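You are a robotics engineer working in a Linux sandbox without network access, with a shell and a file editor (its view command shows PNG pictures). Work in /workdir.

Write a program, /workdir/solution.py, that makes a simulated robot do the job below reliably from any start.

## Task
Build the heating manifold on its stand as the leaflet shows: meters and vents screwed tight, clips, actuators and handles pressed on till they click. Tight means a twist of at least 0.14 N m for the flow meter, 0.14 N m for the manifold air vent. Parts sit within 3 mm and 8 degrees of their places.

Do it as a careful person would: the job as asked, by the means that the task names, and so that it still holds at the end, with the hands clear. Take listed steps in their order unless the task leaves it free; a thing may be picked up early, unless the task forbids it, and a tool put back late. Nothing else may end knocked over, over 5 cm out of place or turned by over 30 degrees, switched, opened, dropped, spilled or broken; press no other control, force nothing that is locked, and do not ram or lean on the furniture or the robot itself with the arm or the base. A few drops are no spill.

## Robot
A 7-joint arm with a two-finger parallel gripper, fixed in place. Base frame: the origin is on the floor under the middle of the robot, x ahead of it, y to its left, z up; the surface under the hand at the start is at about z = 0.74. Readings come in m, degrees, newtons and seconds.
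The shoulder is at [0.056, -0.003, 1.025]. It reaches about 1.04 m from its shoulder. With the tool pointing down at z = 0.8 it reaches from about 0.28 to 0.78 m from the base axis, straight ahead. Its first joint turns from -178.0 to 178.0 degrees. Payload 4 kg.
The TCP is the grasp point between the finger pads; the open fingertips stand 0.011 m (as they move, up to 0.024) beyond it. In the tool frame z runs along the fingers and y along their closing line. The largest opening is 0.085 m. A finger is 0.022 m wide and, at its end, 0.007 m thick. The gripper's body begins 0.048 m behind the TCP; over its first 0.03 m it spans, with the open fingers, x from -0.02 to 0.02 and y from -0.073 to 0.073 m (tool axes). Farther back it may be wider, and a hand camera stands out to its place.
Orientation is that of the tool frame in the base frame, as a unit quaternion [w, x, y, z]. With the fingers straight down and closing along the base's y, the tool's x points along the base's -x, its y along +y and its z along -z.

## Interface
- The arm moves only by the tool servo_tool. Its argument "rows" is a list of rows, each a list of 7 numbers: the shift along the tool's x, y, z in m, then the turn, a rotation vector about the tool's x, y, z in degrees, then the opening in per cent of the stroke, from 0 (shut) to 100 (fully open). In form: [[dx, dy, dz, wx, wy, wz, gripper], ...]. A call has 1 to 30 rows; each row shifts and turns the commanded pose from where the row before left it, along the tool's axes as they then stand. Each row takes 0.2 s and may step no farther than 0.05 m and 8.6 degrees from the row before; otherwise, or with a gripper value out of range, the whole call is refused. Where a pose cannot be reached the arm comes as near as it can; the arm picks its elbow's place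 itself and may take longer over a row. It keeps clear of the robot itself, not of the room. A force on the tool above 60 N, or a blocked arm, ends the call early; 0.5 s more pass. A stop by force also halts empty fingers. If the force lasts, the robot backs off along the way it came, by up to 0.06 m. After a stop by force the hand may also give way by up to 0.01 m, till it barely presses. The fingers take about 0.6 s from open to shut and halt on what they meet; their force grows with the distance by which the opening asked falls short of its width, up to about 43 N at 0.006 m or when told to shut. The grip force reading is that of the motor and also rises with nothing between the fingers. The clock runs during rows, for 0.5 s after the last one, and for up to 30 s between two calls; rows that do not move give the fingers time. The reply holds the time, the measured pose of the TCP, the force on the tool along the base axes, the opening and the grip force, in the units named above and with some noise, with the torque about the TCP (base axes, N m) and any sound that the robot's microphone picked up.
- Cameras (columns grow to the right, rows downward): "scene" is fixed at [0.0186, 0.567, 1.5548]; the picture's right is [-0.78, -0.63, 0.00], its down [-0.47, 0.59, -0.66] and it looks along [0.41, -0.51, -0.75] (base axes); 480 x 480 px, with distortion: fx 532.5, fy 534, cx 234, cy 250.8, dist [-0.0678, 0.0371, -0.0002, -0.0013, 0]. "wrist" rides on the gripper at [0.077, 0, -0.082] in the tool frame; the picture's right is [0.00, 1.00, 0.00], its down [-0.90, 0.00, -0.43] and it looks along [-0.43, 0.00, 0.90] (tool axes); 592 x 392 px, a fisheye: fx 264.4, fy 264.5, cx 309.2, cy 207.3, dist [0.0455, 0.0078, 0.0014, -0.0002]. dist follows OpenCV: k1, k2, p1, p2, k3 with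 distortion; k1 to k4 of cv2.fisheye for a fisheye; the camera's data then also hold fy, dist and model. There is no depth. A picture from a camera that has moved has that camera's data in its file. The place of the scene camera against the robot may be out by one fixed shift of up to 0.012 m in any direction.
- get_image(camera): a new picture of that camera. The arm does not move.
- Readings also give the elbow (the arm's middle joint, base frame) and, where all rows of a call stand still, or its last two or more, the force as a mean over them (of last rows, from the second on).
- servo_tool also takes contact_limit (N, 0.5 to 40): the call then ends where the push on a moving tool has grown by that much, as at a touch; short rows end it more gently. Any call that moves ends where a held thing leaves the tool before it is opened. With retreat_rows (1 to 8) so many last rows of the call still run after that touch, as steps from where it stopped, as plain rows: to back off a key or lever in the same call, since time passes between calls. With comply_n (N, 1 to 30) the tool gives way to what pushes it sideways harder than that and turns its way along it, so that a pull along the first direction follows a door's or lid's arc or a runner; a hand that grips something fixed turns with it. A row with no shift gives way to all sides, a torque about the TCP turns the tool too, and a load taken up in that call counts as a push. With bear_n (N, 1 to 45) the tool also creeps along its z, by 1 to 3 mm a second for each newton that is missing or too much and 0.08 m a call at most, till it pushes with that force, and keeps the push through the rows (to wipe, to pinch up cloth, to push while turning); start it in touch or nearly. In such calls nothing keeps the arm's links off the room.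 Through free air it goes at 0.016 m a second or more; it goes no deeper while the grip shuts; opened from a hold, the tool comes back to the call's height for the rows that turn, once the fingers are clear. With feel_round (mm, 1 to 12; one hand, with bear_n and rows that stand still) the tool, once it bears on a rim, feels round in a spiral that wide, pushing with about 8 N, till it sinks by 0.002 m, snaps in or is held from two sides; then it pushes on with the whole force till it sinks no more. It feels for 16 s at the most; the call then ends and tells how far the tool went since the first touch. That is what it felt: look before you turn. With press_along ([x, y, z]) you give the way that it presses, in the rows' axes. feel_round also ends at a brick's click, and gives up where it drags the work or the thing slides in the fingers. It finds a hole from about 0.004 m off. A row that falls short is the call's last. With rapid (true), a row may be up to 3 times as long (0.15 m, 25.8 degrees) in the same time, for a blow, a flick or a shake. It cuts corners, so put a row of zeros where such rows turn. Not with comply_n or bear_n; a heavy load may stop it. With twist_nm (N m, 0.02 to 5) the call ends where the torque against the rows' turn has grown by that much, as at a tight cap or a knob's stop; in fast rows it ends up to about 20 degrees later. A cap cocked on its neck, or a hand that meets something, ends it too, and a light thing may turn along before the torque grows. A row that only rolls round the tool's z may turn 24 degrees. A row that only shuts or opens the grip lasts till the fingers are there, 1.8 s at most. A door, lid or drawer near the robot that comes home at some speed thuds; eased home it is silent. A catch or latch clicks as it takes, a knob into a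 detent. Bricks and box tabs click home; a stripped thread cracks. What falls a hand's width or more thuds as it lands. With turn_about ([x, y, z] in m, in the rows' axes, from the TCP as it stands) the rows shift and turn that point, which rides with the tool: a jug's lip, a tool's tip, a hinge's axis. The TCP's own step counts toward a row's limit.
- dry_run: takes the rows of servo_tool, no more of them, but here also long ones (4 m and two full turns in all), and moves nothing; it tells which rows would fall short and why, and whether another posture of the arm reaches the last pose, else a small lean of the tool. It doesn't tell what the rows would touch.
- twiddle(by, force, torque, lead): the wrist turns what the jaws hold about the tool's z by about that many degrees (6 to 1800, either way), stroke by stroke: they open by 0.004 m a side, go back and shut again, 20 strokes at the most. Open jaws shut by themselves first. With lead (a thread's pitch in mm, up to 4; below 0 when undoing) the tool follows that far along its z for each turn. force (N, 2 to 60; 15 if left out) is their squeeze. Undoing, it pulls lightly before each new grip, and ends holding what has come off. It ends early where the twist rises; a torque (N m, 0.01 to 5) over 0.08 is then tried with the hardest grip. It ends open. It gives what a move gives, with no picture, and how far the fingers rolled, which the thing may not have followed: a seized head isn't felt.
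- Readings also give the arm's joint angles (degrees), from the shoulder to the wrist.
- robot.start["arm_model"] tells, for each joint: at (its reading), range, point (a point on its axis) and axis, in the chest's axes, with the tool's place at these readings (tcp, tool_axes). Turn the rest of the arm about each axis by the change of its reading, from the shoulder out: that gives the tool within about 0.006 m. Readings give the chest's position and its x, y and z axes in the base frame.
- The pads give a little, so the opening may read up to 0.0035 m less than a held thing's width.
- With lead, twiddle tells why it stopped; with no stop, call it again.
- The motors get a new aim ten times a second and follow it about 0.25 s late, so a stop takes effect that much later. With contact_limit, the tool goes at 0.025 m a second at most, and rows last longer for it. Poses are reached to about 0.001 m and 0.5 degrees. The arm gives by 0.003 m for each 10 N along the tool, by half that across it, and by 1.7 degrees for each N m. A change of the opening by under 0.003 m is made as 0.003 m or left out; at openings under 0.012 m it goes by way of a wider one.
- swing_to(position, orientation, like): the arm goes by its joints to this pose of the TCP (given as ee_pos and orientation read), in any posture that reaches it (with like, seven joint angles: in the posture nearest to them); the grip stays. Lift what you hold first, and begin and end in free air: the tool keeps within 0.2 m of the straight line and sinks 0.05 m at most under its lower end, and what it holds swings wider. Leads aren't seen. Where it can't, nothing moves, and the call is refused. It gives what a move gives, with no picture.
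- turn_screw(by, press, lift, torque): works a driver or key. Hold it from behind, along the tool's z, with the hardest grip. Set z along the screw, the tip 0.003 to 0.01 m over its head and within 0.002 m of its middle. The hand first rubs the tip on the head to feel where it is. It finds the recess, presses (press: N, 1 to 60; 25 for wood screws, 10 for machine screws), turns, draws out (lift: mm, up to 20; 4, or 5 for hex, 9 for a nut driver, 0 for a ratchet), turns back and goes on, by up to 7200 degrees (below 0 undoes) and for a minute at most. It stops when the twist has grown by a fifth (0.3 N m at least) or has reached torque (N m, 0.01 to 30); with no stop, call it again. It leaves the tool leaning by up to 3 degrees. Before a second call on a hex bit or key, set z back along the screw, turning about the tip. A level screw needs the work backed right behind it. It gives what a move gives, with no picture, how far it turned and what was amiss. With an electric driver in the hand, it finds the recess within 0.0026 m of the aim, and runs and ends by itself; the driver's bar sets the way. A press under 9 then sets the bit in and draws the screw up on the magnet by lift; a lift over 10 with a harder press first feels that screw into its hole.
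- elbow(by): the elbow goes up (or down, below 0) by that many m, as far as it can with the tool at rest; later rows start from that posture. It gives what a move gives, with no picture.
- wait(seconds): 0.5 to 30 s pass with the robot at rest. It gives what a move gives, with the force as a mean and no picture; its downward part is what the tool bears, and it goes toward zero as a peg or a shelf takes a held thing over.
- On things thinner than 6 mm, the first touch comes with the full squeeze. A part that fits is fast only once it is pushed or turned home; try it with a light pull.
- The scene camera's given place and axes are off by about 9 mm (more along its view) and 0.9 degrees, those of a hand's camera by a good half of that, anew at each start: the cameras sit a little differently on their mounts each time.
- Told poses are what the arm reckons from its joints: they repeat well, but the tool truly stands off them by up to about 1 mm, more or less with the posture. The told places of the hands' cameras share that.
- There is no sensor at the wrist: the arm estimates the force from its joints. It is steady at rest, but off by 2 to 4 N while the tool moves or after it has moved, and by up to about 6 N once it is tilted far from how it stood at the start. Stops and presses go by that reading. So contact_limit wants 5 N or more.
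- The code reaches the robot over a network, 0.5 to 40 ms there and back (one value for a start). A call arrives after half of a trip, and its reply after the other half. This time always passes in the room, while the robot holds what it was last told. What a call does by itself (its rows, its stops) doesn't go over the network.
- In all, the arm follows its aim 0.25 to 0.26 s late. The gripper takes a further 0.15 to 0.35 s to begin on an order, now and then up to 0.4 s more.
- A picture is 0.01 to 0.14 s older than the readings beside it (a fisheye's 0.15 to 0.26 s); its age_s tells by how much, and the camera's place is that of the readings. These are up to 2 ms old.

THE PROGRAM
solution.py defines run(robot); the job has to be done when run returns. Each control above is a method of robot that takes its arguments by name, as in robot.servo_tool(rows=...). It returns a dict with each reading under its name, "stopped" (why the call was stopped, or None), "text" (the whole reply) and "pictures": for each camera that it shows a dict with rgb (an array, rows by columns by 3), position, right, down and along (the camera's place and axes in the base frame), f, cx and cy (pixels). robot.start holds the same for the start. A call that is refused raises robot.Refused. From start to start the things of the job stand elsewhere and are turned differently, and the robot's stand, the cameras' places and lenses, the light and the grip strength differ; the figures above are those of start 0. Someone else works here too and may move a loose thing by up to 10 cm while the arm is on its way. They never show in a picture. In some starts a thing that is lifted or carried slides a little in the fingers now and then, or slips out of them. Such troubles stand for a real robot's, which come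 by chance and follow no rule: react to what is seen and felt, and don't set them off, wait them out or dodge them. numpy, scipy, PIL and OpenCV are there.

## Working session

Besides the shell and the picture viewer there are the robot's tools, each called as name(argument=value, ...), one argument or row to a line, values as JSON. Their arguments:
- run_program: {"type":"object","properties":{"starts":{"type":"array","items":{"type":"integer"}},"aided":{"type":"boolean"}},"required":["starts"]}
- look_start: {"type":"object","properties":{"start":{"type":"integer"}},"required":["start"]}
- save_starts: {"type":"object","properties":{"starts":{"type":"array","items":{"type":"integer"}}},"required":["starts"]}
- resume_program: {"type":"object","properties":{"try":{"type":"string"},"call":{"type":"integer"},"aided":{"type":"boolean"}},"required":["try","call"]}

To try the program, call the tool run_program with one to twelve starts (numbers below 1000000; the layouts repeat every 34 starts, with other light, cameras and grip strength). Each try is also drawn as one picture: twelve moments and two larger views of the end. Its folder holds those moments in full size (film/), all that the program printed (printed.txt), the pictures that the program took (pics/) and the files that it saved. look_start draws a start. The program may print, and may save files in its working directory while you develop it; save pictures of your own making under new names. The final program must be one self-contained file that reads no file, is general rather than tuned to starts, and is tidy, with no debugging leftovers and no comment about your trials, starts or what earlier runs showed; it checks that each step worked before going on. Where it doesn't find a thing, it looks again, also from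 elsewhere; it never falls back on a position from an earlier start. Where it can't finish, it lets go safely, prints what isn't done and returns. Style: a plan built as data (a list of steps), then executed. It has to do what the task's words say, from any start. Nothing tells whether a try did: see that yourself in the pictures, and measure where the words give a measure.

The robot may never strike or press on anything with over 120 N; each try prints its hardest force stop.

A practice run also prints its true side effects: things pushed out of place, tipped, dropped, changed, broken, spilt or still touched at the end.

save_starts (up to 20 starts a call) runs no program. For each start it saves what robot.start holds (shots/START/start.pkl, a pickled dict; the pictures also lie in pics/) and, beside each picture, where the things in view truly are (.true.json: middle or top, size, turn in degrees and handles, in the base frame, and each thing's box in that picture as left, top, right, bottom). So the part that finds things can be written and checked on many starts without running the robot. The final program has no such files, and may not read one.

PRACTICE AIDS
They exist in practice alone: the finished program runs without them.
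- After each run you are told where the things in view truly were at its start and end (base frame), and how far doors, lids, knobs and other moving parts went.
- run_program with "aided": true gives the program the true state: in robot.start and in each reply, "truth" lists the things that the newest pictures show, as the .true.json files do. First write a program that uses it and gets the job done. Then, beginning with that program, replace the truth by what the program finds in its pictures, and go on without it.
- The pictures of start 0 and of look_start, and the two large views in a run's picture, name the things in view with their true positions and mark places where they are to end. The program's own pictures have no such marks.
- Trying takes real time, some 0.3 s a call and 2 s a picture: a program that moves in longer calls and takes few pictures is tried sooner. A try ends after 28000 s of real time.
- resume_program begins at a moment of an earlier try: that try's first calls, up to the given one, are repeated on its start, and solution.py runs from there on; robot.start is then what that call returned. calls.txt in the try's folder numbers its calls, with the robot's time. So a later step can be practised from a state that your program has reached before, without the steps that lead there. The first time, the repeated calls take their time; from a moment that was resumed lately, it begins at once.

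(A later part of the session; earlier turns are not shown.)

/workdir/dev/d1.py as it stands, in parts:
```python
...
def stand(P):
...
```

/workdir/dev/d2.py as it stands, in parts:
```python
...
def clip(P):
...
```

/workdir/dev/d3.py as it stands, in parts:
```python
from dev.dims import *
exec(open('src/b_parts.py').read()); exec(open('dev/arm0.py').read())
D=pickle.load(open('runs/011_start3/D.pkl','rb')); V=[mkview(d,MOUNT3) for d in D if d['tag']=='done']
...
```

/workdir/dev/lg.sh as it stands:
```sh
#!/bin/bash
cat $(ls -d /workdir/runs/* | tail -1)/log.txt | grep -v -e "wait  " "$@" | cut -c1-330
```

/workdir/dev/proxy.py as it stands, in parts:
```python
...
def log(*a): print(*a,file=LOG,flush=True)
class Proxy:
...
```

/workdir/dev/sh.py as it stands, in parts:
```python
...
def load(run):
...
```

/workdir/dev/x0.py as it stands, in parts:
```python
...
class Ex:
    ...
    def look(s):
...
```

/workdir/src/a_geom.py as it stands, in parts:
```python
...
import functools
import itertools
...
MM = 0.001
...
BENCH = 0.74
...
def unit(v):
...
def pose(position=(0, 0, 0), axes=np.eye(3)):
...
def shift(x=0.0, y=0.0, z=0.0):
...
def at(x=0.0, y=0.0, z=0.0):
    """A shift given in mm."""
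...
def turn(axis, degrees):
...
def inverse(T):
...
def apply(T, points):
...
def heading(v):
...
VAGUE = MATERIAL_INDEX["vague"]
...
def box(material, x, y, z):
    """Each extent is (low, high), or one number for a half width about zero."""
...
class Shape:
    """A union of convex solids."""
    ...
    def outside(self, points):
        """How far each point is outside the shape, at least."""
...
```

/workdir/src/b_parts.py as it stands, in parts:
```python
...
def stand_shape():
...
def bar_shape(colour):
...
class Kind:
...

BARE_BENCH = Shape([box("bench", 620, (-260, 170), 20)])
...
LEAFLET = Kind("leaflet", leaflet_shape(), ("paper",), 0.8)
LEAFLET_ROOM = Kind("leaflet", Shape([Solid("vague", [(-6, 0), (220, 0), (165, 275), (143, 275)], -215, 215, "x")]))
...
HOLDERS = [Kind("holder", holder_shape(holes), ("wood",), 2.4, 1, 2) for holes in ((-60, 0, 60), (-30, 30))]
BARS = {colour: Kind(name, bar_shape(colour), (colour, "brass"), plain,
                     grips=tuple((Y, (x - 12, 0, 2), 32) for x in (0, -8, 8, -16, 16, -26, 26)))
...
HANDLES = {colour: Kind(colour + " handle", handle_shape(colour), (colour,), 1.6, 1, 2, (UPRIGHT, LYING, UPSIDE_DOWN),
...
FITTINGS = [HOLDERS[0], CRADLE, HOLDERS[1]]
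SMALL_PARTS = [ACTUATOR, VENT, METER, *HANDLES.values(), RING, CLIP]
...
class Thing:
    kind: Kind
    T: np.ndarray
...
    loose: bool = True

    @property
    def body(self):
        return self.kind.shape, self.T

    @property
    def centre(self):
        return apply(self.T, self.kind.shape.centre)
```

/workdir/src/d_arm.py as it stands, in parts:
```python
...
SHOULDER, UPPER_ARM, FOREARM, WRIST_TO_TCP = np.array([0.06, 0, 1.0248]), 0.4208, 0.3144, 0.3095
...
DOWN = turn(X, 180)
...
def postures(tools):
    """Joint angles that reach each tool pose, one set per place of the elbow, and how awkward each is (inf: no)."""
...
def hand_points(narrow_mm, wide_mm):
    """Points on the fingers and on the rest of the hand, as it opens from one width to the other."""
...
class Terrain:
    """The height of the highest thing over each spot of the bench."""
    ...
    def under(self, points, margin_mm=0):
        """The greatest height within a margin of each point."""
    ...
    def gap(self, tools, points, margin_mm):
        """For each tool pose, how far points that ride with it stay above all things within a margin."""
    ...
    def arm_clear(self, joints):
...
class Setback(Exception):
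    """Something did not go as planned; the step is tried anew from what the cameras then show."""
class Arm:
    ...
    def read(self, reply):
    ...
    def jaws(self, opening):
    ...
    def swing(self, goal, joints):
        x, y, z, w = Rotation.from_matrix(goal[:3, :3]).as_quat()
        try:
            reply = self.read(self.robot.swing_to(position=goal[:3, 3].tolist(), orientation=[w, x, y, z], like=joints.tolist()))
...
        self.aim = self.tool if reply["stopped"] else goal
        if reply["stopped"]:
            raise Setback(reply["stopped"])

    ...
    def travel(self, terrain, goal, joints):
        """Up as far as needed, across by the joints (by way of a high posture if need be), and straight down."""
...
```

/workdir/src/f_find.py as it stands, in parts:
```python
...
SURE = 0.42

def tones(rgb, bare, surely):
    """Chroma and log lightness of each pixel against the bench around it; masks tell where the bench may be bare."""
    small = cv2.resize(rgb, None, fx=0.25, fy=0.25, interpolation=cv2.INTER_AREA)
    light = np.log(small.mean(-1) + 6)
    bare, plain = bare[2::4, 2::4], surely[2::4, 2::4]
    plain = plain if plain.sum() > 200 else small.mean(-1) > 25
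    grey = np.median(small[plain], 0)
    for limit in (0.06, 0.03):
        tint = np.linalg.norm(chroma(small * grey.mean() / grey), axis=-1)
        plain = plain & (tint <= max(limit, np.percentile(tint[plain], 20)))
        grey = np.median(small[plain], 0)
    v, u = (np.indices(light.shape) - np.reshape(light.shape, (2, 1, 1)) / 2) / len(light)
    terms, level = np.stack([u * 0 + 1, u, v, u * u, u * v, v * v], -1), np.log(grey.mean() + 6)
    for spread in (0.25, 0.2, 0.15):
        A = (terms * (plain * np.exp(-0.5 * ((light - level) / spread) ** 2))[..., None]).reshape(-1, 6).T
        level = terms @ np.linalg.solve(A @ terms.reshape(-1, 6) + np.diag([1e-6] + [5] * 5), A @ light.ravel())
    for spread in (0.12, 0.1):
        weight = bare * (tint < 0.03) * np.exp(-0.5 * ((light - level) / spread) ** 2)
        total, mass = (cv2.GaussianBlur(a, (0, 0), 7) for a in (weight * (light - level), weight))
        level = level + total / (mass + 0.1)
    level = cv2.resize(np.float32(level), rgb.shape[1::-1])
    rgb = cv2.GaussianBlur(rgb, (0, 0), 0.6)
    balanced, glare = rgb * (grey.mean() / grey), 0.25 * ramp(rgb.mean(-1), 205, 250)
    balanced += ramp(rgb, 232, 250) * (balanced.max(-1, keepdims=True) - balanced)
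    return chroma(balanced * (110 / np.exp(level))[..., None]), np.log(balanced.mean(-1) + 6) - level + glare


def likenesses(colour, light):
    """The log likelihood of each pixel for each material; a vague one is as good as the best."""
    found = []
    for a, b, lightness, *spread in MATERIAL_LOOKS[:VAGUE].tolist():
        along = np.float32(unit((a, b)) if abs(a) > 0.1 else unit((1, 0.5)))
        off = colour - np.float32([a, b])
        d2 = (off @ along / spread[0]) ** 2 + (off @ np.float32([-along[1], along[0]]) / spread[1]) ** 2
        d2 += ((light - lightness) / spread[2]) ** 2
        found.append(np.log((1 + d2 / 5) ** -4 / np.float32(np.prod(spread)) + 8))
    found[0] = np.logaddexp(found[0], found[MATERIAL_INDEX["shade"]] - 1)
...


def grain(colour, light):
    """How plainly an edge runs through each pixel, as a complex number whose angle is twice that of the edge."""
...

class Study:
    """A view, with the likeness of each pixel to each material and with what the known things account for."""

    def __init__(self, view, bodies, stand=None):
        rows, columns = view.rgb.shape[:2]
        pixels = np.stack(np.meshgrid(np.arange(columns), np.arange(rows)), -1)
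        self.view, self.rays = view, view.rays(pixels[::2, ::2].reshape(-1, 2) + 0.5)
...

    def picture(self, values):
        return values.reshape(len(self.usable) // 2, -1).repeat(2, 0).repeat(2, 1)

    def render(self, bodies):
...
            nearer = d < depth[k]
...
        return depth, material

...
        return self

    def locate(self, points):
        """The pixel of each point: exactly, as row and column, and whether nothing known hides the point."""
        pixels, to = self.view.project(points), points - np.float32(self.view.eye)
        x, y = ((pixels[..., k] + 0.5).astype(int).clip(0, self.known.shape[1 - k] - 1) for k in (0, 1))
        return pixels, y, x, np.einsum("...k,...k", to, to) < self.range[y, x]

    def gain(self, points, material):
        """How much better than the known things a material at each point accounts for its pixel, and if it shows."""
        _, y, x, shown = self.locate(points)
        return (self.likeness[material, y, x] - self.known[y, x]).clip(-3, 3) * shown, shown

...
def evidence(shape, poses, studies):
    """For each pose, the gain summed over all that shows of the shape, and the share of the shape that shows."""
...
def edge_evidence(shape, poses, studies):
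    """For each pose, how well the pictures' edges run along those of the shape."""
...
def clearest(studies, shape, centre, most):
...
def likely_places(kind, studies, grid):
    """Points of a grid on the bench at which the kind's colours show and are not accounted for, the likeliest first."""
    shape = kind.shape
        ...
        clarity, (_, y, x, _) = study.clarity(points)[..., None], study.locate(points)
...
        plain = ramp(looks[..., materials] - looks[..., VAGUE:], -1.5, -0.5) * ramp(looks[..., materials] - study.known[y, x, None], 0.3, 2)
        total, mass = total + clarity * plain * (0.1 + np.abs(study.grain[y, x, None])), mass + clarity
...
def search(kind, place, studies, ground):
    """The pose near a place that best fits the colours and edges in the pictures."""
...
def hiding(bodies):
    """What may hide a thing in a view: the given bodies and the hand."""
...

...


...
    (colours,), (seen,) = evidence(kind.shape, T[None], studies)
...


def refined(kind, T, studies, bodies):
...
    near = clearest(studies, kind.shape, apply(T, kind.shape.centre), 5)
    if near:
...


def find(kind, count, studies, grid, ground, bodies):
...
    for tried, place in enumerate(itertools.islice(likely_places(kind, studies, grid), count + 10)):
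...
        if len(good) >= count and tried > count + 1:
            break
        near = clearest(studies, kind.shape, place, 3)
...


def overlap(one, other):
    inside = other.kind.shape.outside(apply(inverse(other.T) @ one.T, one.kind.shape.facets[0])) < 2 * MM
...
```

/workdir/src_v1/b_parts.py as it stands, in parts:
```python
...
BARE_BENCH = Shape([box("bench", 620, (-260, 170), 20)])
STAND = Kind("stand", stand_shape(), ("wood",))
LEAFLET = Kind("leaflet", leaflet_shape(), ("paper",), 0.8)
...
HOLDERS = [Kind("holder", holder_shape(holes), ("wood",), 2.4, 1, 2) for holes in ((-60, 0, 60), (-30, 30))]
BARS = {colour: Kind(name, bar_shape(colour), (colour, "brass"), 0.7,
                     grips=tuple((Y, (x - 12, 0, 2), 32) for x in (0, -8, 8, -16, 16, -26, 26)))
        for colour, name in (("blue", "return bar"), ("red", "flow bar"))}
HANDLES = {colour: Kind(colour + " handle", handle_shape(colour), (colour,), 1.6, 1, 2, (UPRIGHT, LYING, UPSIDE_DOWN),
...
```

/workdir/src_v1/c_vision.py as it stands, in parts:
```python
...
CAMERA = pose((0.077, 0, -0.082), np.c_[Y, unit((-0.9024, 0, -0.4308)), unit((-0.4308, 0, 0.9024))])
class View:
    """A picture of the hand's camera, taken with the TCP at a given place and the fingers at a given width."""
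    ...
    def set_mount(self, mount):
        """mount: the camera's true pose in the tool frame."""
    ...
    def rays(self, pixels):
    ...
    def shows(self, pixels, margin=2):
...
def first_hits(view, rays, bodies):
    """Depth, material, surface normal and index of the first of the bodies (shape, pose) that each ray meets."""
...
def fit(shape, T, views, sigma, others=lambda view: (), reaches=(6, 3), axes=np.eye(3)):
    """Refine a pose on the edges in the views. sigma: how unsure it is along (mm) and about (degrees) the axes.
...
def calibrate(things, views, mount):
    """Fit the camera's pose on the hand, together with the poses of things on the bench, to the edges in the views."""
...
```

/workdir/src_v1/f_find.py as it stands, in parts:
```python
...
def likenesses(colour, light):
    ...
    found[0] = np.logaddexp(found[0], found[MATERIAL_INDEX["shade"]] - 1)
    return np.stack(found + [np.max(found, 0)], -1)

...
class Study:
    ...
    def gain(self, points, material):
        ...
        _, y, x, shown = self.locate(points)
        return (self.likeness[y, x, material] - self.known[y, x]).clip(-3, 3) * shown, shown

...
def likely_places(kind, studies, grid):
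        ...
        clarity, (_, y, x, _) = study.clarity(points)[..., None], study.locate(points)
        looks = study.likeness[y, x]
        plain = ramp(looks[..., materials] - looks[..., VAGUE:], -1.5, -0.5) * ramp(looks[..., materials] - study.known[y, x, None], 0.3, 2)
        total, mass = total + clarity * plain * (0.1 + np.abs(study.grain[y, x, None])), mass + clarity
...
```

View /workdir/start0/pics/000_scene.png

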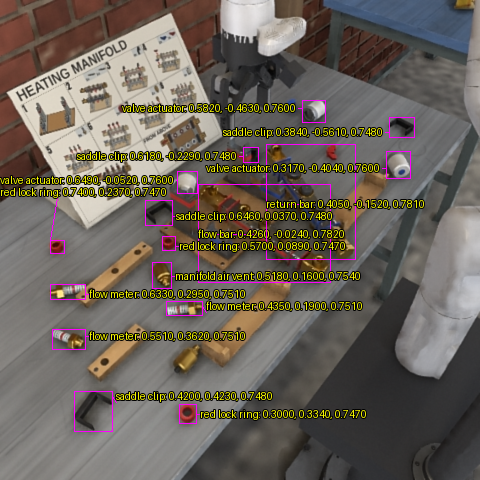

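```bash
cd /workdir && cp -r src src_v1 && python3 - <<'EOF'
import re
def sub(path, old, new):
    s=open(path).read(); assert s.count(old)==1,(path,old,s.count(old)); open(path,'w').write(s.replace(old,new))
f='src/f_find.py'
s=open(f).read()
a=s.index('class Study:'); b=s.index('    def locate(self, points):')
s=s[:a]+'''class Study:
    """A view, with the likeness of each pixel to each material and with what the known things account for."""

    def __init__(self, view, bodies, stand=None):
        rows, columns = view.rgb.shape[:2]
        pixels = np.stack(np.meshgrid(np.arange(columns), np.arange(rows)), -1)
        self.view, self.rays = view, view.rays(pixels[::2, ::2].reshape(-1, 2) + 0.5)
        self.usable, self.layers, self.expected = view.shows(pixels), {}, None
        self.bench = (BENCH - view.eye[2]) / self.rays[:, 2].clip(None, -0.2)
        bare = surely = self.usable & self.picture(self.render(bodies)[1] == 0)
        if stand is not None:
            surely = bare & self.picture(BARE_BENCH.outside(apply(inverse(stand), view.eye + self.rays * self.bench[:, None])) < 0)
        looks = tones(view.rgb, bare, surely)
        self.likeness, self.grain = likenesses(*looks), grain(*looks)

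    def picture(self, values):
        return values.reshape(len(self.usable) // 2, -1).repeat(2, 0).repeat(2, 1)

    def render(self, bodies):
        """The depth and the material that the bodies, the hand and the bench give to each ray."""
        depth, material = self.bench.copy(), np.where(self.rays[:, 2] < -0.2, 0, VAGUE)
        for shape, T in hiding(bodies)(self.view):
            if (shape, T.tobytes()) not in self.layers:
                d, m, _, which = first_hits(self.view, self.rays, [(shape, T)])
                self.layers[shape, T.tobytes()] = np.nonzero(which == 0)[0], d[which == 0], m[which == 0]
            k, d, m = self.layers[shape, T.tobytes()]
            nearer = d < depth[k]
            depth[k[nearer]], material[k[nearer]] = d[nearer], m[nearer]
        return depth, material

    def expecting(self, bodies):
        """This study, with the bodies as the known things."""
        depth, material = self.render(bodies)
        if not np.array_equal(depth, self.expected):
            self.expected, self.known = depth, np.zeros(self.usable.shape, np.float32)
            self.range = np.float32(self.picture(depth + 6 * MM) ** 2 * self.usable)
            for m in np.unique(material):
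                there = cv2.dilate(self.picture(np.uint8(material == m)), np.ones((3, 3)))
                np.maximum(self.known, self.likeness[m] * there, out=self.known)
        return self

'''+s[b:]
s=s.replace("return np.stack(found + [np.max(found, 0)], -1)","return np.array(found + [np.max(found, 0)], np.float32)")
s=s.replace("self.likeness[y, x, material]","self.likeness[material, y, x]")
s=s.replace("looks = study.likeness[y, x]\n","looks = np.moveaxis(study.likeness[:, y, x], 0, -1)\n")
a=s.index('def refined('); b=s.index('def overlap(')
s=s[:a]+'''def respun(kind, T, like):
    """The same pose of a round part, but named so that it is not spun against another."""
    return T @ turn(Z, heading(T[:3, :3].T @ like[:3, 0])) if kind.spins > 2 else T


def judged(kind, T, studies):
    """A thing in that pose, with how well colours and edges bear it out (about 1 if they do) and how much of it shows."""
    (colours,), (seen,) = evidence(kind.shape, T[None], studies)
    edges = np.max(edge_evidence(kind.shape, T[None], studies), initial=0)
    return Thing(kind, T, float(max(colours, 0) * edges / (seen + 0.25) ** 2 / kind.plain), float(seen))


def refined(kind, T, studies, bodies):
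    """The thing near a pose, fitted to the edges in the clearest of the studies."""
    near = clearest(studies, kind.shape, apply(T, kind.shape.centre), 5)
    if near:
        sigma = (3, 3, 1.5, 2, 2, 5) if kind.grips and len(near) > 1 else (3, 3, 0, 0, 0, 5)
        T = respun(kind, fit(kind.shape, T, [s.view for s in near], sigma, hiding(bodies), (6, 3))[0], T)
    return judged(kind, T, near)


def find(kind, count, studies, grid, ground, bodies):
    """What may be things of a kind that the known bodies do not account for, the surest first."""
    found, studies = [], [study.expecting(bodies) for study in studies]
    for tried, place in enumerate(itertools.islice(likely_places(kind, studies, grid), count + 10)):
        good = [thing for thing in found if thing.sure > SURE]
        if len(good) >= count and tried > count + 1:
            break
        near = clearest(studies, kind.shape, place, 3)
        if near and not any(kind.shape.outside(apply(inverse(thing.T), place + Z * 0.01)) < 0.012 for thing in good):
            new = refined(kind, search(kind, place, near, ground), studies, bodies)
            if not any(new.sure <= thing.sure and overlap(new, thing) for thing in found):
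                found = [thing for thing in found if not overlap(new, thing)] + [new]
    return sorted(found, key=lambda thing: -thing.sure)


'''+s[b:]
open(f,'w').write(s)
sub('src/b_parts.py','''    T: np.ndarray
    loose: bool = True
''','''    T: np.ndarray
    sure: float = 1
    seen: float = 1
    loose: bool = True
''')
sub('src/b_parts.py','STAND = Kind("stand", stand_shape(), ("wood",))','STAND = Kind("stand", stand_shape(), ("wood",), 0.5)')
sub('src/b_parts.py','''Kind(name, bar_shape(colour), (colour, "brass"), 0.7,''','''Kind(name, bar_shape(colour), (colour, "brass"), plain,''')
sub('src/b_parts.py','''for colour, name in (("blue", "return bar"), ("red", "flow bar"))}''','''for colour, name, plain in (("blue", "return bar", 0.45), ("red", "flow bar", 0.8))}''')
sub('src/d_arm.py','''        reply = self.read(self.robot.swing_to(position=goal[:3, 3].tolist(), orientation=[w, x, y, z], like=joints.tolist()))
''','''        try:
            reply = self.read(self.robot.swing_to(position=goal[:3, 3].tolist(), orientation=[w, x, y, z], like=joints.tolist()))
        except self.robot.Refused as refusal:
            raise Setback(str(refusal)) from refusal
''')
EOF
cat > src/g_scene.py <<'EOF'


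# ---------------------------------------------------------------- keeping track of the bench

GONE, PLAIN = 0.2, 0.7
SIGHT = unit((-0.2, 0, 1))
ATTITUDES = np.array([turn(Z, way) @ turn(Y, lean) @ turn(Z, roll - way) @ DOWN for lean in (0, 18, 36)
                      for way in range(0, 360, 45 if lean else 360) for roll in range(0, 360, 30)])
UNSURVEYED = Shape([box("vague", (0, 1200), 1000, (0, 130))]), shift(z=BENCH)


def grid_on(T, x, y):
    return apply(T, np.stack(np.meshgrid(np.arange(*x, 0.004), np.arange(*y, 0.004), [0], indexing="ij"), -1)[:, :, 0])


def viewpoints(place, distance, terrain, joints, earlier, rolls):
    """Tool poses and joint angles for a clear look at a place, unlike the earlier views (also in roll), the best first."""
    tools = pose(place) @ ATTITUDES @ pose(-SIGHT * distance - CAMERA[:3, 3])
    q, cost = postures(tools)
    cost = cost + np.abs(q - joints).sum(-1) / 250
    q, cost = q[np.arange(len(q)), cost.argmin(1)], cost.min(1)
    back = -tools[:, :3, :3] @ SIGHT
    line = place + Z * 0.01 + back[:, None] * np.linspace(0.04, distance, 40)[:, None]
    cost += 6 * (1 - back[:, 2]) + sum(2 * (line[..., 2] < terrain.under(line, margin)).any(1) for margin in (2, 14))
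    for view in earlier:
        to = view.eye - place
        cost += 4 * np.exp((back @ unit(to) - 1) / 0.1) * (np.linalg.norm(to) < distance * 1.4)
        cost += rolls * np.exp((tools[:, :3, 0] @ view.tool[:3, 0] - 1) / 0.4)
    k = np.argsort(cost)[:np.isfinite(cost).sum()]
    fingers, body = hand_points(0, 0)
    if len(k):
        k = k[(terrain.gap(tools[k], np.vstack([fingers[::12], body[::3]]), 24) > 0.025) & terrain.arm_clear(q[k])]
    return zip(tools[k[:3]], q[k[:3]])


class Scene:
    """What lies where, as far as the hand's camera has shown."""

    def __init__(self, arm):
        self.arm, self.mount, self.stand = arm, CAMERA, None
        self.things, self.unknown, self.terrains = [], [UNSURVEYED], {}

    def all(self, kind):
        return [thing for thing in self.things if thing.kind is kind]

    def missing(self):
        return [kind for kind in (*BARS.values(), *FITTINGS, *SMALL_PARTS) if len(self.all(kind)) < kind.count]

    def bodies(self, *without):
        return [thing.body for thing in self.things if thing not in without]

    def terrain(self, *without):
        bodies = self.bodies(*without) + self.unknown
        key = tuple((shape, T.tobytes()) for shape, T in bodies)
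        if key not in self.terrains:
            self.terrains = {**dict(list(self.terrains.items())[-2:]), key: Terrain(bodies)}
        return self.terrains[key]

    def forget(self, thing):
        self.things = [other for other in self.things if other is not thing]

    def view(self):
        self.arm.read(self.arm.robot.wait(seconds=0.5))
        picture = self.arm.robot.get_image(camera="wrist")["pictures"]["wrist"]
        return View(picture, self.arm.tool[:3, 3], self.arm.width, self.mount)

    def study(self, view):
        return Study(view, self.bodies(), self.stand and self.stand.T)

    def look_at(self, place, distance, earlier=(), rolls=0):
        """Take the empty hand to where it sees a place well. Returns a list of one view, or of none."""
        if self.arm.opening:
            self.arm.jaws(0)
        terrain = self.terrain()
        for farther in (1, 1.25, 1.55):
            for tool, joints in viewpoints(place, distance * farther, terrain, self.arm.joints, earlier, rolls):
                with contextlib.suppress(Setback):
                    self.arm.travel(terrain, tool, joints)
                    return [self.view()]
        return []

    def look_round(self, place, distance, count, earlier=(), rolls=0):
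        views = []
        for _ in range(count):
            views += self.look_at(place, distance, [*earlier, *views], rolls)
        return views

    def find_stand(self):
        """Sweep the bench for the stand, then use it to learn how the camera sits on the hand."""
        views = []
        for reach, azimuths in ((0.46, (0, -24, -48, 24, 48)), (0.58, (72, 36, 0, -36, -72)), (0.4, (-84, -12, 12, 84))):
            for azimuth in azimuths:
                views += self.look_at(apply(turn(Z, azimuth), (reach, 0, BENCH)) + SHOULDER * X, 0.37)
            studies = [Study(view, []) for view in views]
            found = find(STAND, 1, studies, grid_on(shift(z=BENCH), (0.1, 0.9), (-0.7, 0.7)), Terrain([]), [])
            log('STAND', [round(f.sure, 2) for f in found])  # DBG
            if found and found[0].sure > GONE:
                break
        else:
            raise Setback("the stand is not found")
        T = found[0].T if found[0].T[:3, 1] @ (found[0].centre - SHOULDER) > 0 else found[0].T @ turn(Z, 180)
        self.stand = Thing(STAND, T, loose=False)
        self.things, self.unknown = [self.stand], [UNSURVEYED, (LEAFLET_ROOM.shape, T @ at(10, 180))]
        near = [study.view for study in clearest(studies, STAND.shape, self.stand.centre, 3)]
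        self.mount, _ = calibrate([self.stand], near, self.mount)
        close = self.look_round(self.stand.centre, 0.25, 6, rolls=3)
        self.mount, support = calibrate([self.stand], near + close, self.mount)
        log('CALIB', round(support, 2), np.round((self.mount - CAMERA)[:3, 3] / MM, 1), np.round(self.stand.T[:3, 3] / MM, 1), round(heading(self.stand.T[:3, 0]), 2))  # DBG
        for view in views:
            view.set_mount(self.mount)
        return views + close

    def bench_grid(self):
        return grid_on(self.stand.T, (-0.64, 0.64), (-0.29, 0.34))

    def sweep(self):
        """Views of the whole bench."""
        views = []
        for y, xs in ((-0.17, (-0.44, -0.22, 0, 0.22, 0.44)), (0.12, (0.44, 0.22, 0, -0.22, -0.44))):
            for x in xs:
                views += self.look_at(apply(self.stand.T, (x, y, 0)), 0.31)
        return views

    def survey(self):
        """Find the stand, the leaflet and all that lies about."""
        views = self.find_stand() + self.sweep()
        found = find(LEAFLET, 1, [self.study(view) for view in views[-7:]], self.bench_grid(), Terrain([]), self.bodies())
        log('LEAF', [(round(f.sure, 2), np.round((inverse(self.stand.T) @ f.T)[:2, 3] / MM)) for f in found])  # DBG
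        room = found[0].T if found and found[0].sure > SURE else self.unknown[1][1]
        self.things, self.unknown = self.things + [Thing(LEAFLET_ROOM, room, loose=False)], [UNSURVEYED]
        self.take_stock([self.study(view) for view in views], self.bench_grid(), 3)

    def find_missing(self, studies, grid):
        """Add the things that are found. Returns what calls for a closer look."""
        doubts = []
        for kind in self.missing():
            count = kind.count - len(self.all(kind))
            beneath = [thing.body for thing in self.things if kind.grips and thing.kind in (STAND, *FITTINGS)]
            found = find(kind, count, studies, grid, Terrain(beneath), self.bodies())
            good = [thing for thing in found[:count] if thing.sure > SURE]
            self.things += good
            doubts += [thing for thing in good if thing.sure < PLAIN and kind.grips]
            doubts += [thing for thing in found[len(good):count + 1] if thing.sure > (0.08 if len(good) < count else SURE)]
            log('  FIND', kind.name, count, [(round(f.sure, 2), *np.int32(np.round(f.centre / MM)).tolist()) for f in found[:count + 1]])  # DBG
        return doubts

    def take_stock(self, studies, grid, rounds):
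        """Find what is missing, with closer looks at what is in doubt."""
        for left in range(rounds, 0, -1):
            doubts = self.find_missing(studies, grid)
            self.unknown = []
            if not doubts or left == 1:
                return
            for thing in sorted(doubts, key=lambda thing: heading(thing.centre - SHOULDER)):
                distance = 0.17 + thing.kind.shape.radius
                studies = studies + [self.study(view) for view in self.look_at(thing.centre, distance, [s.view for s in studies])]
            for thing in doubts:
                self.forget(thing)

    def rejudged(self, thing, studies):
        bodies = self.bodies(thing)
        return refined(thing.kind, thing.T, [study.expecting(bodies) for study in studies], bodies)

    def recheck(self, studies, place, wanted=None):
        """Refit the loose things round a place, and forget those that are gone. Returns whether all are still there."""
        count = len(self.things)
        near = [thing for thing in self.things if thing.loose and np.linalg.norm(thing.centre - place) < 0.13 + thing.kind.shape.radius]
        for thing in sorted(near, key=lambda thing: -thing.kind.shape.radius):
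            now = self.rejudged(thing, studies)
            log('  recheck', thing.kind.name, '*' * (thing is wanted), round(now.sure, 2), round(now.seen, 2), np.round((now.centre - thing.centre) / MM, 1))  # DBG
            if now.sure < SURE if thing is wanted else now.sure < GONE and now.seen > 0.7 * len(studies):
                self.forget(thing)
            elif thing is wanted or now.sure > PLAIN and now.seen > 1.4:
                thing.T = now.T
        return len(self.things) == count

    def examine(self, place, wanted=None, size=0.03):
        """Look at a place from two sides, and bring the knowledge of it up to date."""
        studies = [self.study(view) for view in self.look_round(place, 0.16 + size, 2)]
        complete = self.recheck(studies, place, wanted)
        grid = grid_on(shift(*place[:2], BENCH), (-0.2, 0.2), (-0.2, 0.2))
        self.take_stock(studies, grid, 1 if complete and wanted else 3)

    def search_bench(self):
        """Look over the whole bench anew for what is missing or has been moved."""
        studies = [self.study(view) for view in self.sweep()]
        for thing in [thing for thing in self.things if thing.loose]:
            if self.rejudged(thing, studies).sure < SURE:
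                self.forget(thing)
        self.take_stock(studies, self.bench_grid(), 3)
EOF
sed -i 's/^import functools$/import contextlib\nimport functools/' src/a_geom.py
cat > dev/s3.py <<'EOF'
def run(robot):
    import time
    t=time.process_time()
    arm=Arm(Proxy(robot)); scene=Scene(arm); scene.survey()
    log('MISSING',[k.name for k in scene.missing()],'cpu',time.process_time()-t)
    pickle.dump((scene.mount,[(x.kind.name,x.kind.shape.radius,x.T,x.sure) for x in scene.things]),open('found.pkl','wb'))
EOF
dev/mk.sh s3; python3 -c "import solution" ; rm -f log.txt pics.pkl; nproc; free -m
```

```text
2
               total        used        free      shared  buff/cache   available
Mem:            3987         377        3566          13         262        3609
Swap:              0           0           0
```

run_program(
  starts=[5],
)

```text
start 5: the program ran to its end; ended at 150 s after 78 calls; force stops 0; side effects: none; picture: runs/023_start5/film.png
truly, at the start (base frame, m): flow bar middle [0.285, 0.392, 0.782], turned -90.0 degrees; return bar middle [0.488, 0.034, 0.776], turned 171.0 degrees; red lock ring middle [0.489, 0.596, 0.747], turned -118.0 degrees; red lock ring middle [0.548, 0.737, 0.747], turned -45.0 degrees; red lock ring middle [0.358, 0.298, 0.747], turned -16.0 degrees; saddle clip middle [0.339, 0.43, 0.748], turned -179.0 degrees; saddle clip middle [0.215, 0.325, 0.748], turned 13.0 degrees; saddle clip middle [0.418, -0.16, 0.748], turned 77.0 degrees; saddle clip middle [0.422, -0.279, 0.748], turned -8.0 degrees; flow meter middle [0.635, 0.441, 0.751], turned 19.0 degrees; valve actuator middle [0.499, -0.269, 0.76], turned 163.0 degrees; flow meter middle [0.508, 0.444, 0.751], turned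 -166.0 degrees; valve actuator middle [0.735, -0.082, 0.76], turned 180.0 degrees; flow meter middle [0.393, 0.408, 0.751], turned -1.0 degrees; valve actuator middle [0.36, -0.063, 0.76], turned 107.0 degrees; manifold air vent middle [0.691, 0.545, 0.754], turned 63.0 degrees
truly, at the end (base frame, m): flow bar middle [0.285, 0.392, 0.782], turned -90.0 degrees; return bar middle [0.488, 0.034, 0.776], turned 171.0 degrees; red lock ring middle [0.489, 0.596, 0.747], turned -118.0 degrees; red lock ring middle [0.548, 0.737, 0.747], turned -45.0 degrees; red lock ring middle [0.358, 0.298, 0.747], turned -16.0 degrees; saddle clip middle [0.339, 0.43, 0.748], turned -179.0 degrees; saddle clip middle [0.215, 0.325, 0.748], turned 13.0 degrees; saddle clip middle [0.418, -0.16, 0.748], turned 77.0 degrees; saddle clip middle [0.422, -0.279, 0.748], turned -8.0 degrees; flow meter middle [0.635, 0.441, 0.751], turned 19.0 degrees; valve actuator middle [0.499, -0.269, 0.76], turned 163.0 degrees; flow meter middle [0.508, 0.444, 0.751], turned -166.0 degrees; valve actuator middle [0.735, -0.082, 0.76], turned 180.0 degrees; flow meter middle [0.393, 0.408, 0.751], turned -1.0 degrees; valve actuator middle [0.36, -0.063, 0.76], turned 107.0 degrees; manifold air vent middle [0.691, 0.545, 0.754], turned 63.0 degrees
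```

```bash
cd /workdir && dev/lg.sh -e " swing " -e " PIC " -e " servo " | cut -c1-250; dev/lg.sh | grep -c PIC; python3 dev/sh.py f 0 5 6 7 8 9 10 11 12 13 16 18
```

```text
STAND [1.05]
CALIB 0.63 [ 0.  -1.5 -0.8] [474.7 200.4 739.9] -89.94
LEAF [(0.31, array([ 20., 205.])), (0.17, array([ 25., 300.])), (0.12, array([ 49., 346.]))]
  FIND return bar 1 [(1.22, 488, 34, 777)]
  FIND flow bar 1 [(1.04, 285, 392, 784)]
  FIND holder 1 [(0.82, 545, 460, 748), (0.42, 296, 18, 748)]
  FIND cradle 2 [(4.64, 285, 5, 759), (0.0, 499, 536, 759), (0.0, 409, 619, 759)]
  FIND holder 1 [(0.8, 414, 575, 748), (0.08, 295, 343, 748)]
  FIND actuator 3 [(1.31, 735, -81, 760), (1.22, 499, -269, 760), (0.96, 360, -63, 761), (0.0, 474, 295, 811)]
  FIND air vent 2 [(1.18, 691, 545, 755), (1.17, 594, 277, 755), (0.0, 632, 448, 753)]
  FIND flow meter 3 [(1.3, 393, 408, 751), (1.09, 507, 444, 751), (1.06, 635, 442, 751), (0.0, 538, 510, 763)]
  FIND blue handle 1 [(0.92, 221, -30, 748)]
  FIND red handle 1 [(1.19, 463, -50, 748), (0.38, 488, 595, 747)]
  FIND lock ring 3 [(1.39, 358, 298, 747), (1.14, 488, 596, 747), (1.09, 548, 737, 747)]
  FIND saddle clip 4 [(1.5, 339, 430, 748), (0.67, 199, 145, 760), (0.54, 191, 4, 766), (0.46, 191, -46, 763), (0.28, 732, -49, 766)]
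  FIND cradle 1 [(1.72, 285, 385, 759)]
  FIND saddle clip 3 [(1.63, 422, -279, 748), (1.29, 418, -159, 748), (0.64, 665, 869, 759), (0.32, 177, 5, 767)]
  FIND saddle clip 1 [(0.64, 665, 869, 759), (0.28, 732, -49, 766)]
MISSING [] cpu 56.834603269999995
25
```

View /workdir/tmp/m.png

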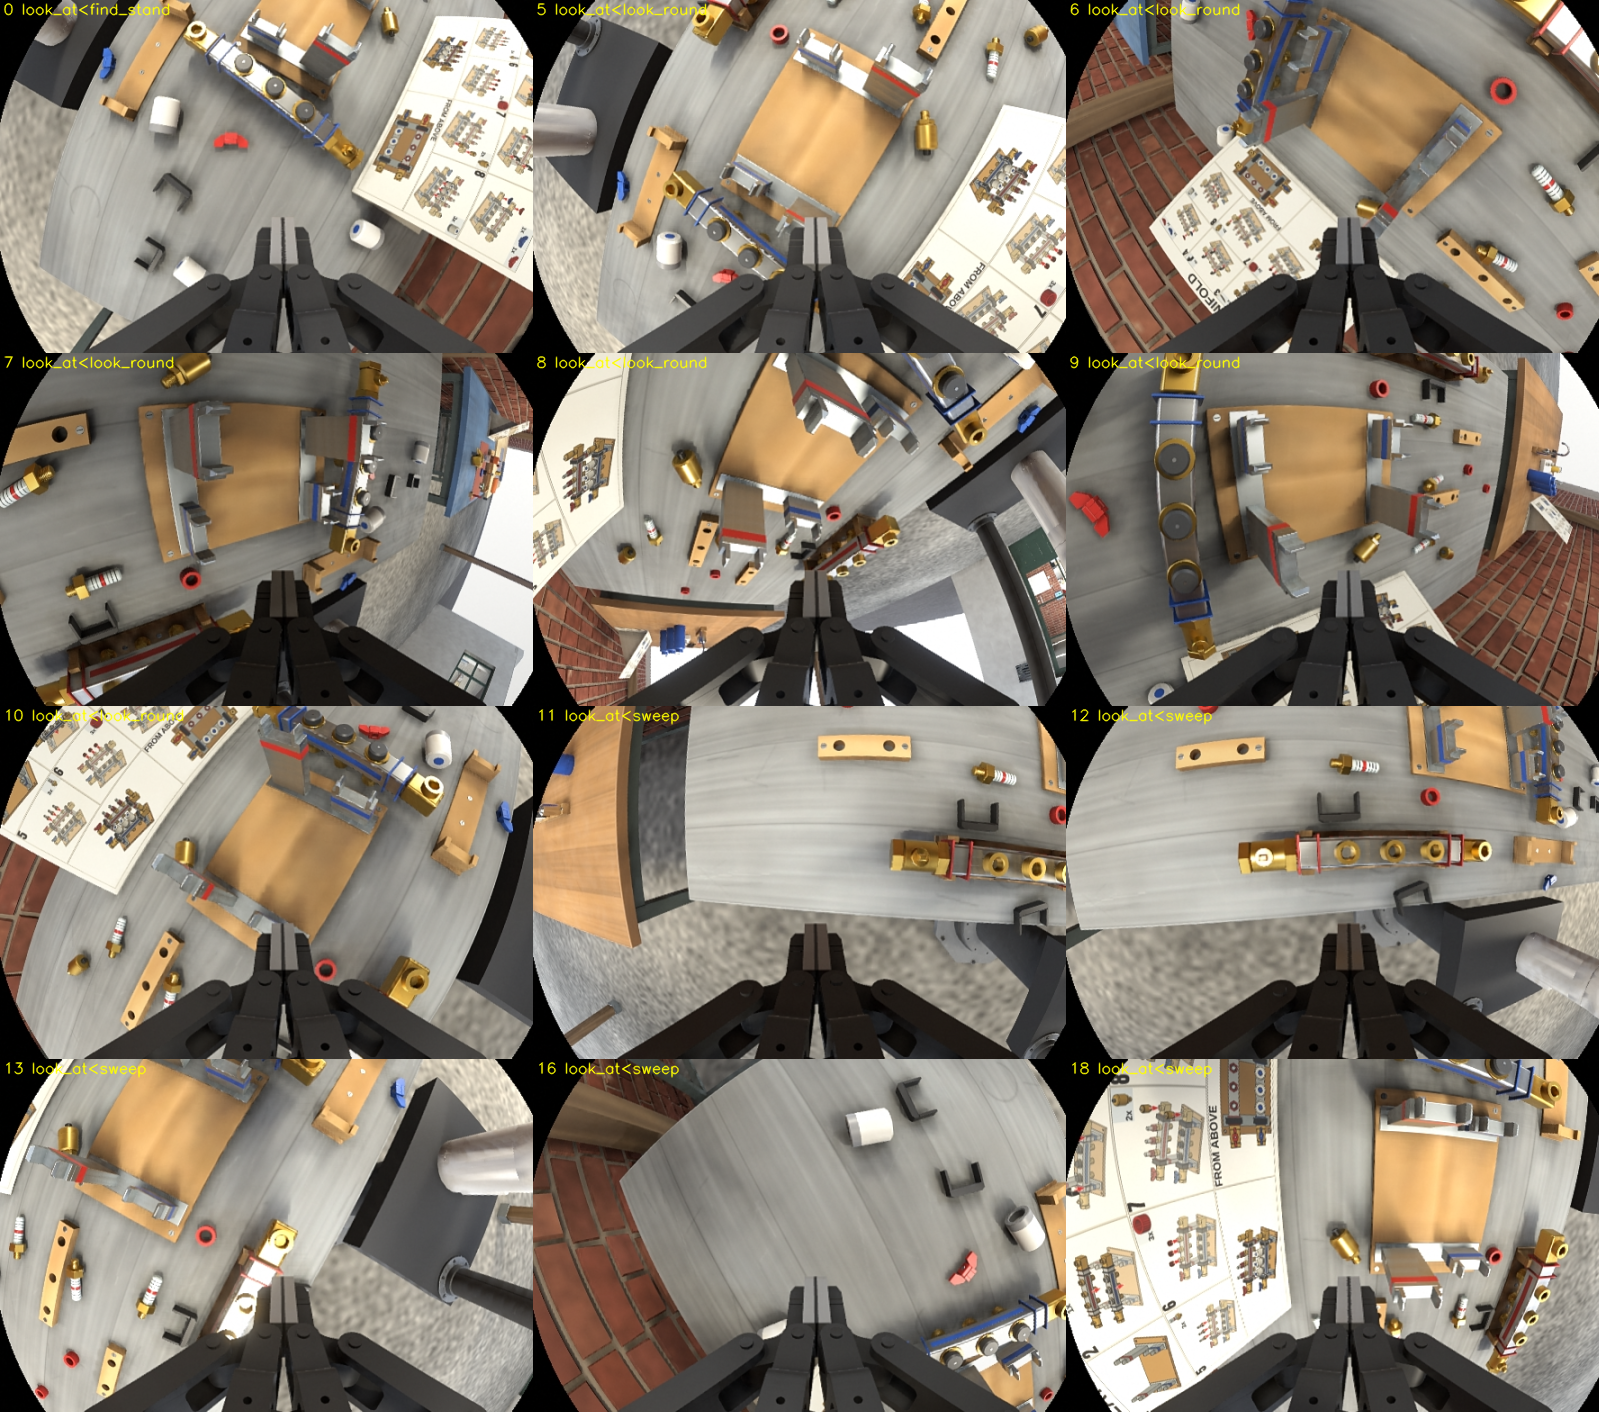

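```bash
cd /workdir && cat > dev/ed.py <<'EOF'
def sub(path, old, new):
    path='/workdir/src/'+path if '/' not in path else path
    s=open(path).read(); assert s.count(old)==1,(path,old,s.count(old)); open(path,'w').write(s.replace(old,new))
def between(path,a,b,new):
    path='/workdir/src/'+path if '/' not in path else path
    s=open(path).read(); assert s.count(a)==1,(a,s.count(a)); i=s.index(a); j=s.index(b,i+1) if b else len(s); open(path,'w').write(s[:i]+new+s[j:])
EOF
python3 - <<'EOF'
from dev.ed import *
sub('b_parts.py','BARE_BENCH = Shape([box("bench", 620, (-260, 170), 20)])','BENCH_TOP = Shape([box("bench", 640, (-270, 415), 20)])')
sub('b_parts.py','("paper",), 0.8)','("paper",), 0.4)')
between('f_find.py','        self.bench = (BENCH','        self.likeness, self.grain','''        self.bench = (BENCH - view.eye[2]) / self.rays[:, 2].clip(None, -0.2)
        self.on_bench = self.rays[:, 2] < -0.2
        if stand is not None:
            self.on_bench &= BENCH_TOP.outside(apply(inverse(stand), view.eye + self.rays * self.bench[:, None])) < 0
        looks = tones(view.rgb, self.usable & self.picture(self.render(bodies)[1] == 0))
''')
sub('f_find.py','np.where(self.rays[:, 2] < -0.2, 0, VAGUE)','np.where(self.on_bench, 0, VAGUE)')
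sub('f_find.py','def tones(rgb, bare, surely):','def tones(rgb, bare):')
sub('f_find.py','masks tell where the bench may be bare','a mask tells where the bench may be bare')
sub('f_find.py','''    bare, plain = bare[2::4, 2::4], surely[2::4, 2::4]
    plain = plain if plain.sum() > 200 else small.mean(-1) > 25
''','''    bare = bare[2::4, 2::4]
    plain = bare if bare.sum() > 200 else small.mean(-1) > 25
''')
sub('g_scene.py','''        self.things, self.unknown = [self.stand], [UNSURVEYED, (LEAFLET_ROOM.shape, T @ at(10, 180))]
''','''        self.things = [self.stand, Thing(LEAFLET_ROOM, T @ at(10, 180), loose=False)]
''')
between('g_scene.py','        views = self.find_stand() + self.sweep()','    def find_missing','''        studies, (room,) = [self.study(view) for view in self.find_stand() + self.sweep()], self.all(LEAFLET_ROOM)
        found = find(LEAFLET, 1, studies, self.bench_grid(), Terrain([]), self.bodies(room))
        log('LEAF', [(round(f.sure, 2), np.round((inverse(self.stand.T) @ f.T)[:2, 3] / MM)) for f in found])  # DBG
        if found and found[0].sure > SURE:
            room.T = found[0].T
        self.take_stock(studies, self.bench_grid(), 3)

''')
sub('g_scene.py','(-0.64, 0.64), (-0.29, 0.34)','(-0.62, 0.62), (-0.28, 0.34)')
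EOF
cat > dev/off.py <<'EOF'
import sys; sys.path.insert(0,'/workdir')
from dev.lib import *
from dev.sh import load
import dev.lib as L
def log(*a): print(*a)
L.log=log
def rundir(p): return glob.glob('/workdir/runs/'+p+'*')[0]
def offline(p,n=None):
    r=rundir(p); D=load(r)[:n]; m,F=pickle.load(open(r+'/found.pkl','rb'))
    sc=Scene(None); sc.mount=m; sc.stand=Thing(STAND,F[0][2],loose=False); sc.things=[sc.stand,Thing(LEAFLET_ROOM,sc.stand.T@at(10,180),loose=False)]
    return sc,[View(d['pic'],d['p'],d['w'],m) for d in D],F
if __name__=='__main__':
    sc,V,F=offline(sys.argv[1],21); sc.find_stand=lambda:V; sc.sweep=lambda:[]; sc.look_at=lambda *a:[]
    ts=sc.take_stock; sc.take_stock=lambda s,g,r: ts(s,g,1)
    t=time.time(); sc.survey(); print(time.time()-t)
    t=time.time(); te=sc.terrain(); print('terrain',time.time()-t)
    for m in (2,4,8,14,24,44,60): t=time.time(); te.under(np.zeros((1,3)),m); print(m,round(time.time()-t,3),end=' ')
EOF
export OMP_NUM_THREADS=1 OPENBLAS_NUM_THREADS=1; python3 dev/off.py 023_
```

```text
LEAF [(0.71, array([ 20., 206.]))]
  FIND return bar 1 [(1.28, 488, 34, 777)]
  FIND flow bar 1 [(0.84, 285, 392, 784)]
  FIND holder 1 [(0.83, 545, 460, 748), (0.45, 296, -8, 748)]
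  FIND cradle 2 [(4.64, 285, 5, 759), (0.0, 497, 534, 759), (0.0, 409, 619, 759)]
  FIND holder 1 [(0.81, 414, 575, 748)]
  FIND actuator 3 [(1.49, 735, -81, 760), (1.21, 499, -269, 760), (0.95, 360, -63, 761), (0.0, 475, 292, 812)]
  FIND air vent 2 [(1.21, 594, 277, 755), (1.2, 691, 545, 755), (0.0, 632, 448, 753)]
  FIND flow meter 3 [(1.24, 393, 408, 751), (1.17, 507, 444, 751), (1.02, 635, 442, 751), (0.0, 539, 505, 762)]
  FIND blue handle 1 [(0.75, 221, -30, 748)]
  FIND red handle 1 [(1.2, 463, -50, 749), (0.37, 488, 595, 746)]
  FIND lock ring 3 [(1.38, 358, 298, 747), (1.11, 488, 596, 747), (1.09, 548, 737, 747)]
  FIND saddle clip 4 [(1.64, 422, -279, 748), (1.48, 339, 430, 748), (1.12, 418, -160, 748), (0.71, 215, 325, 749), (0.18, 738, -54, 762)]
35.42267990112305
terrain 0.016766786575317383
2 0.001 4 0.001 8 0.003 14 0.008 24 0.023 44 0.074 60 0.135 
```

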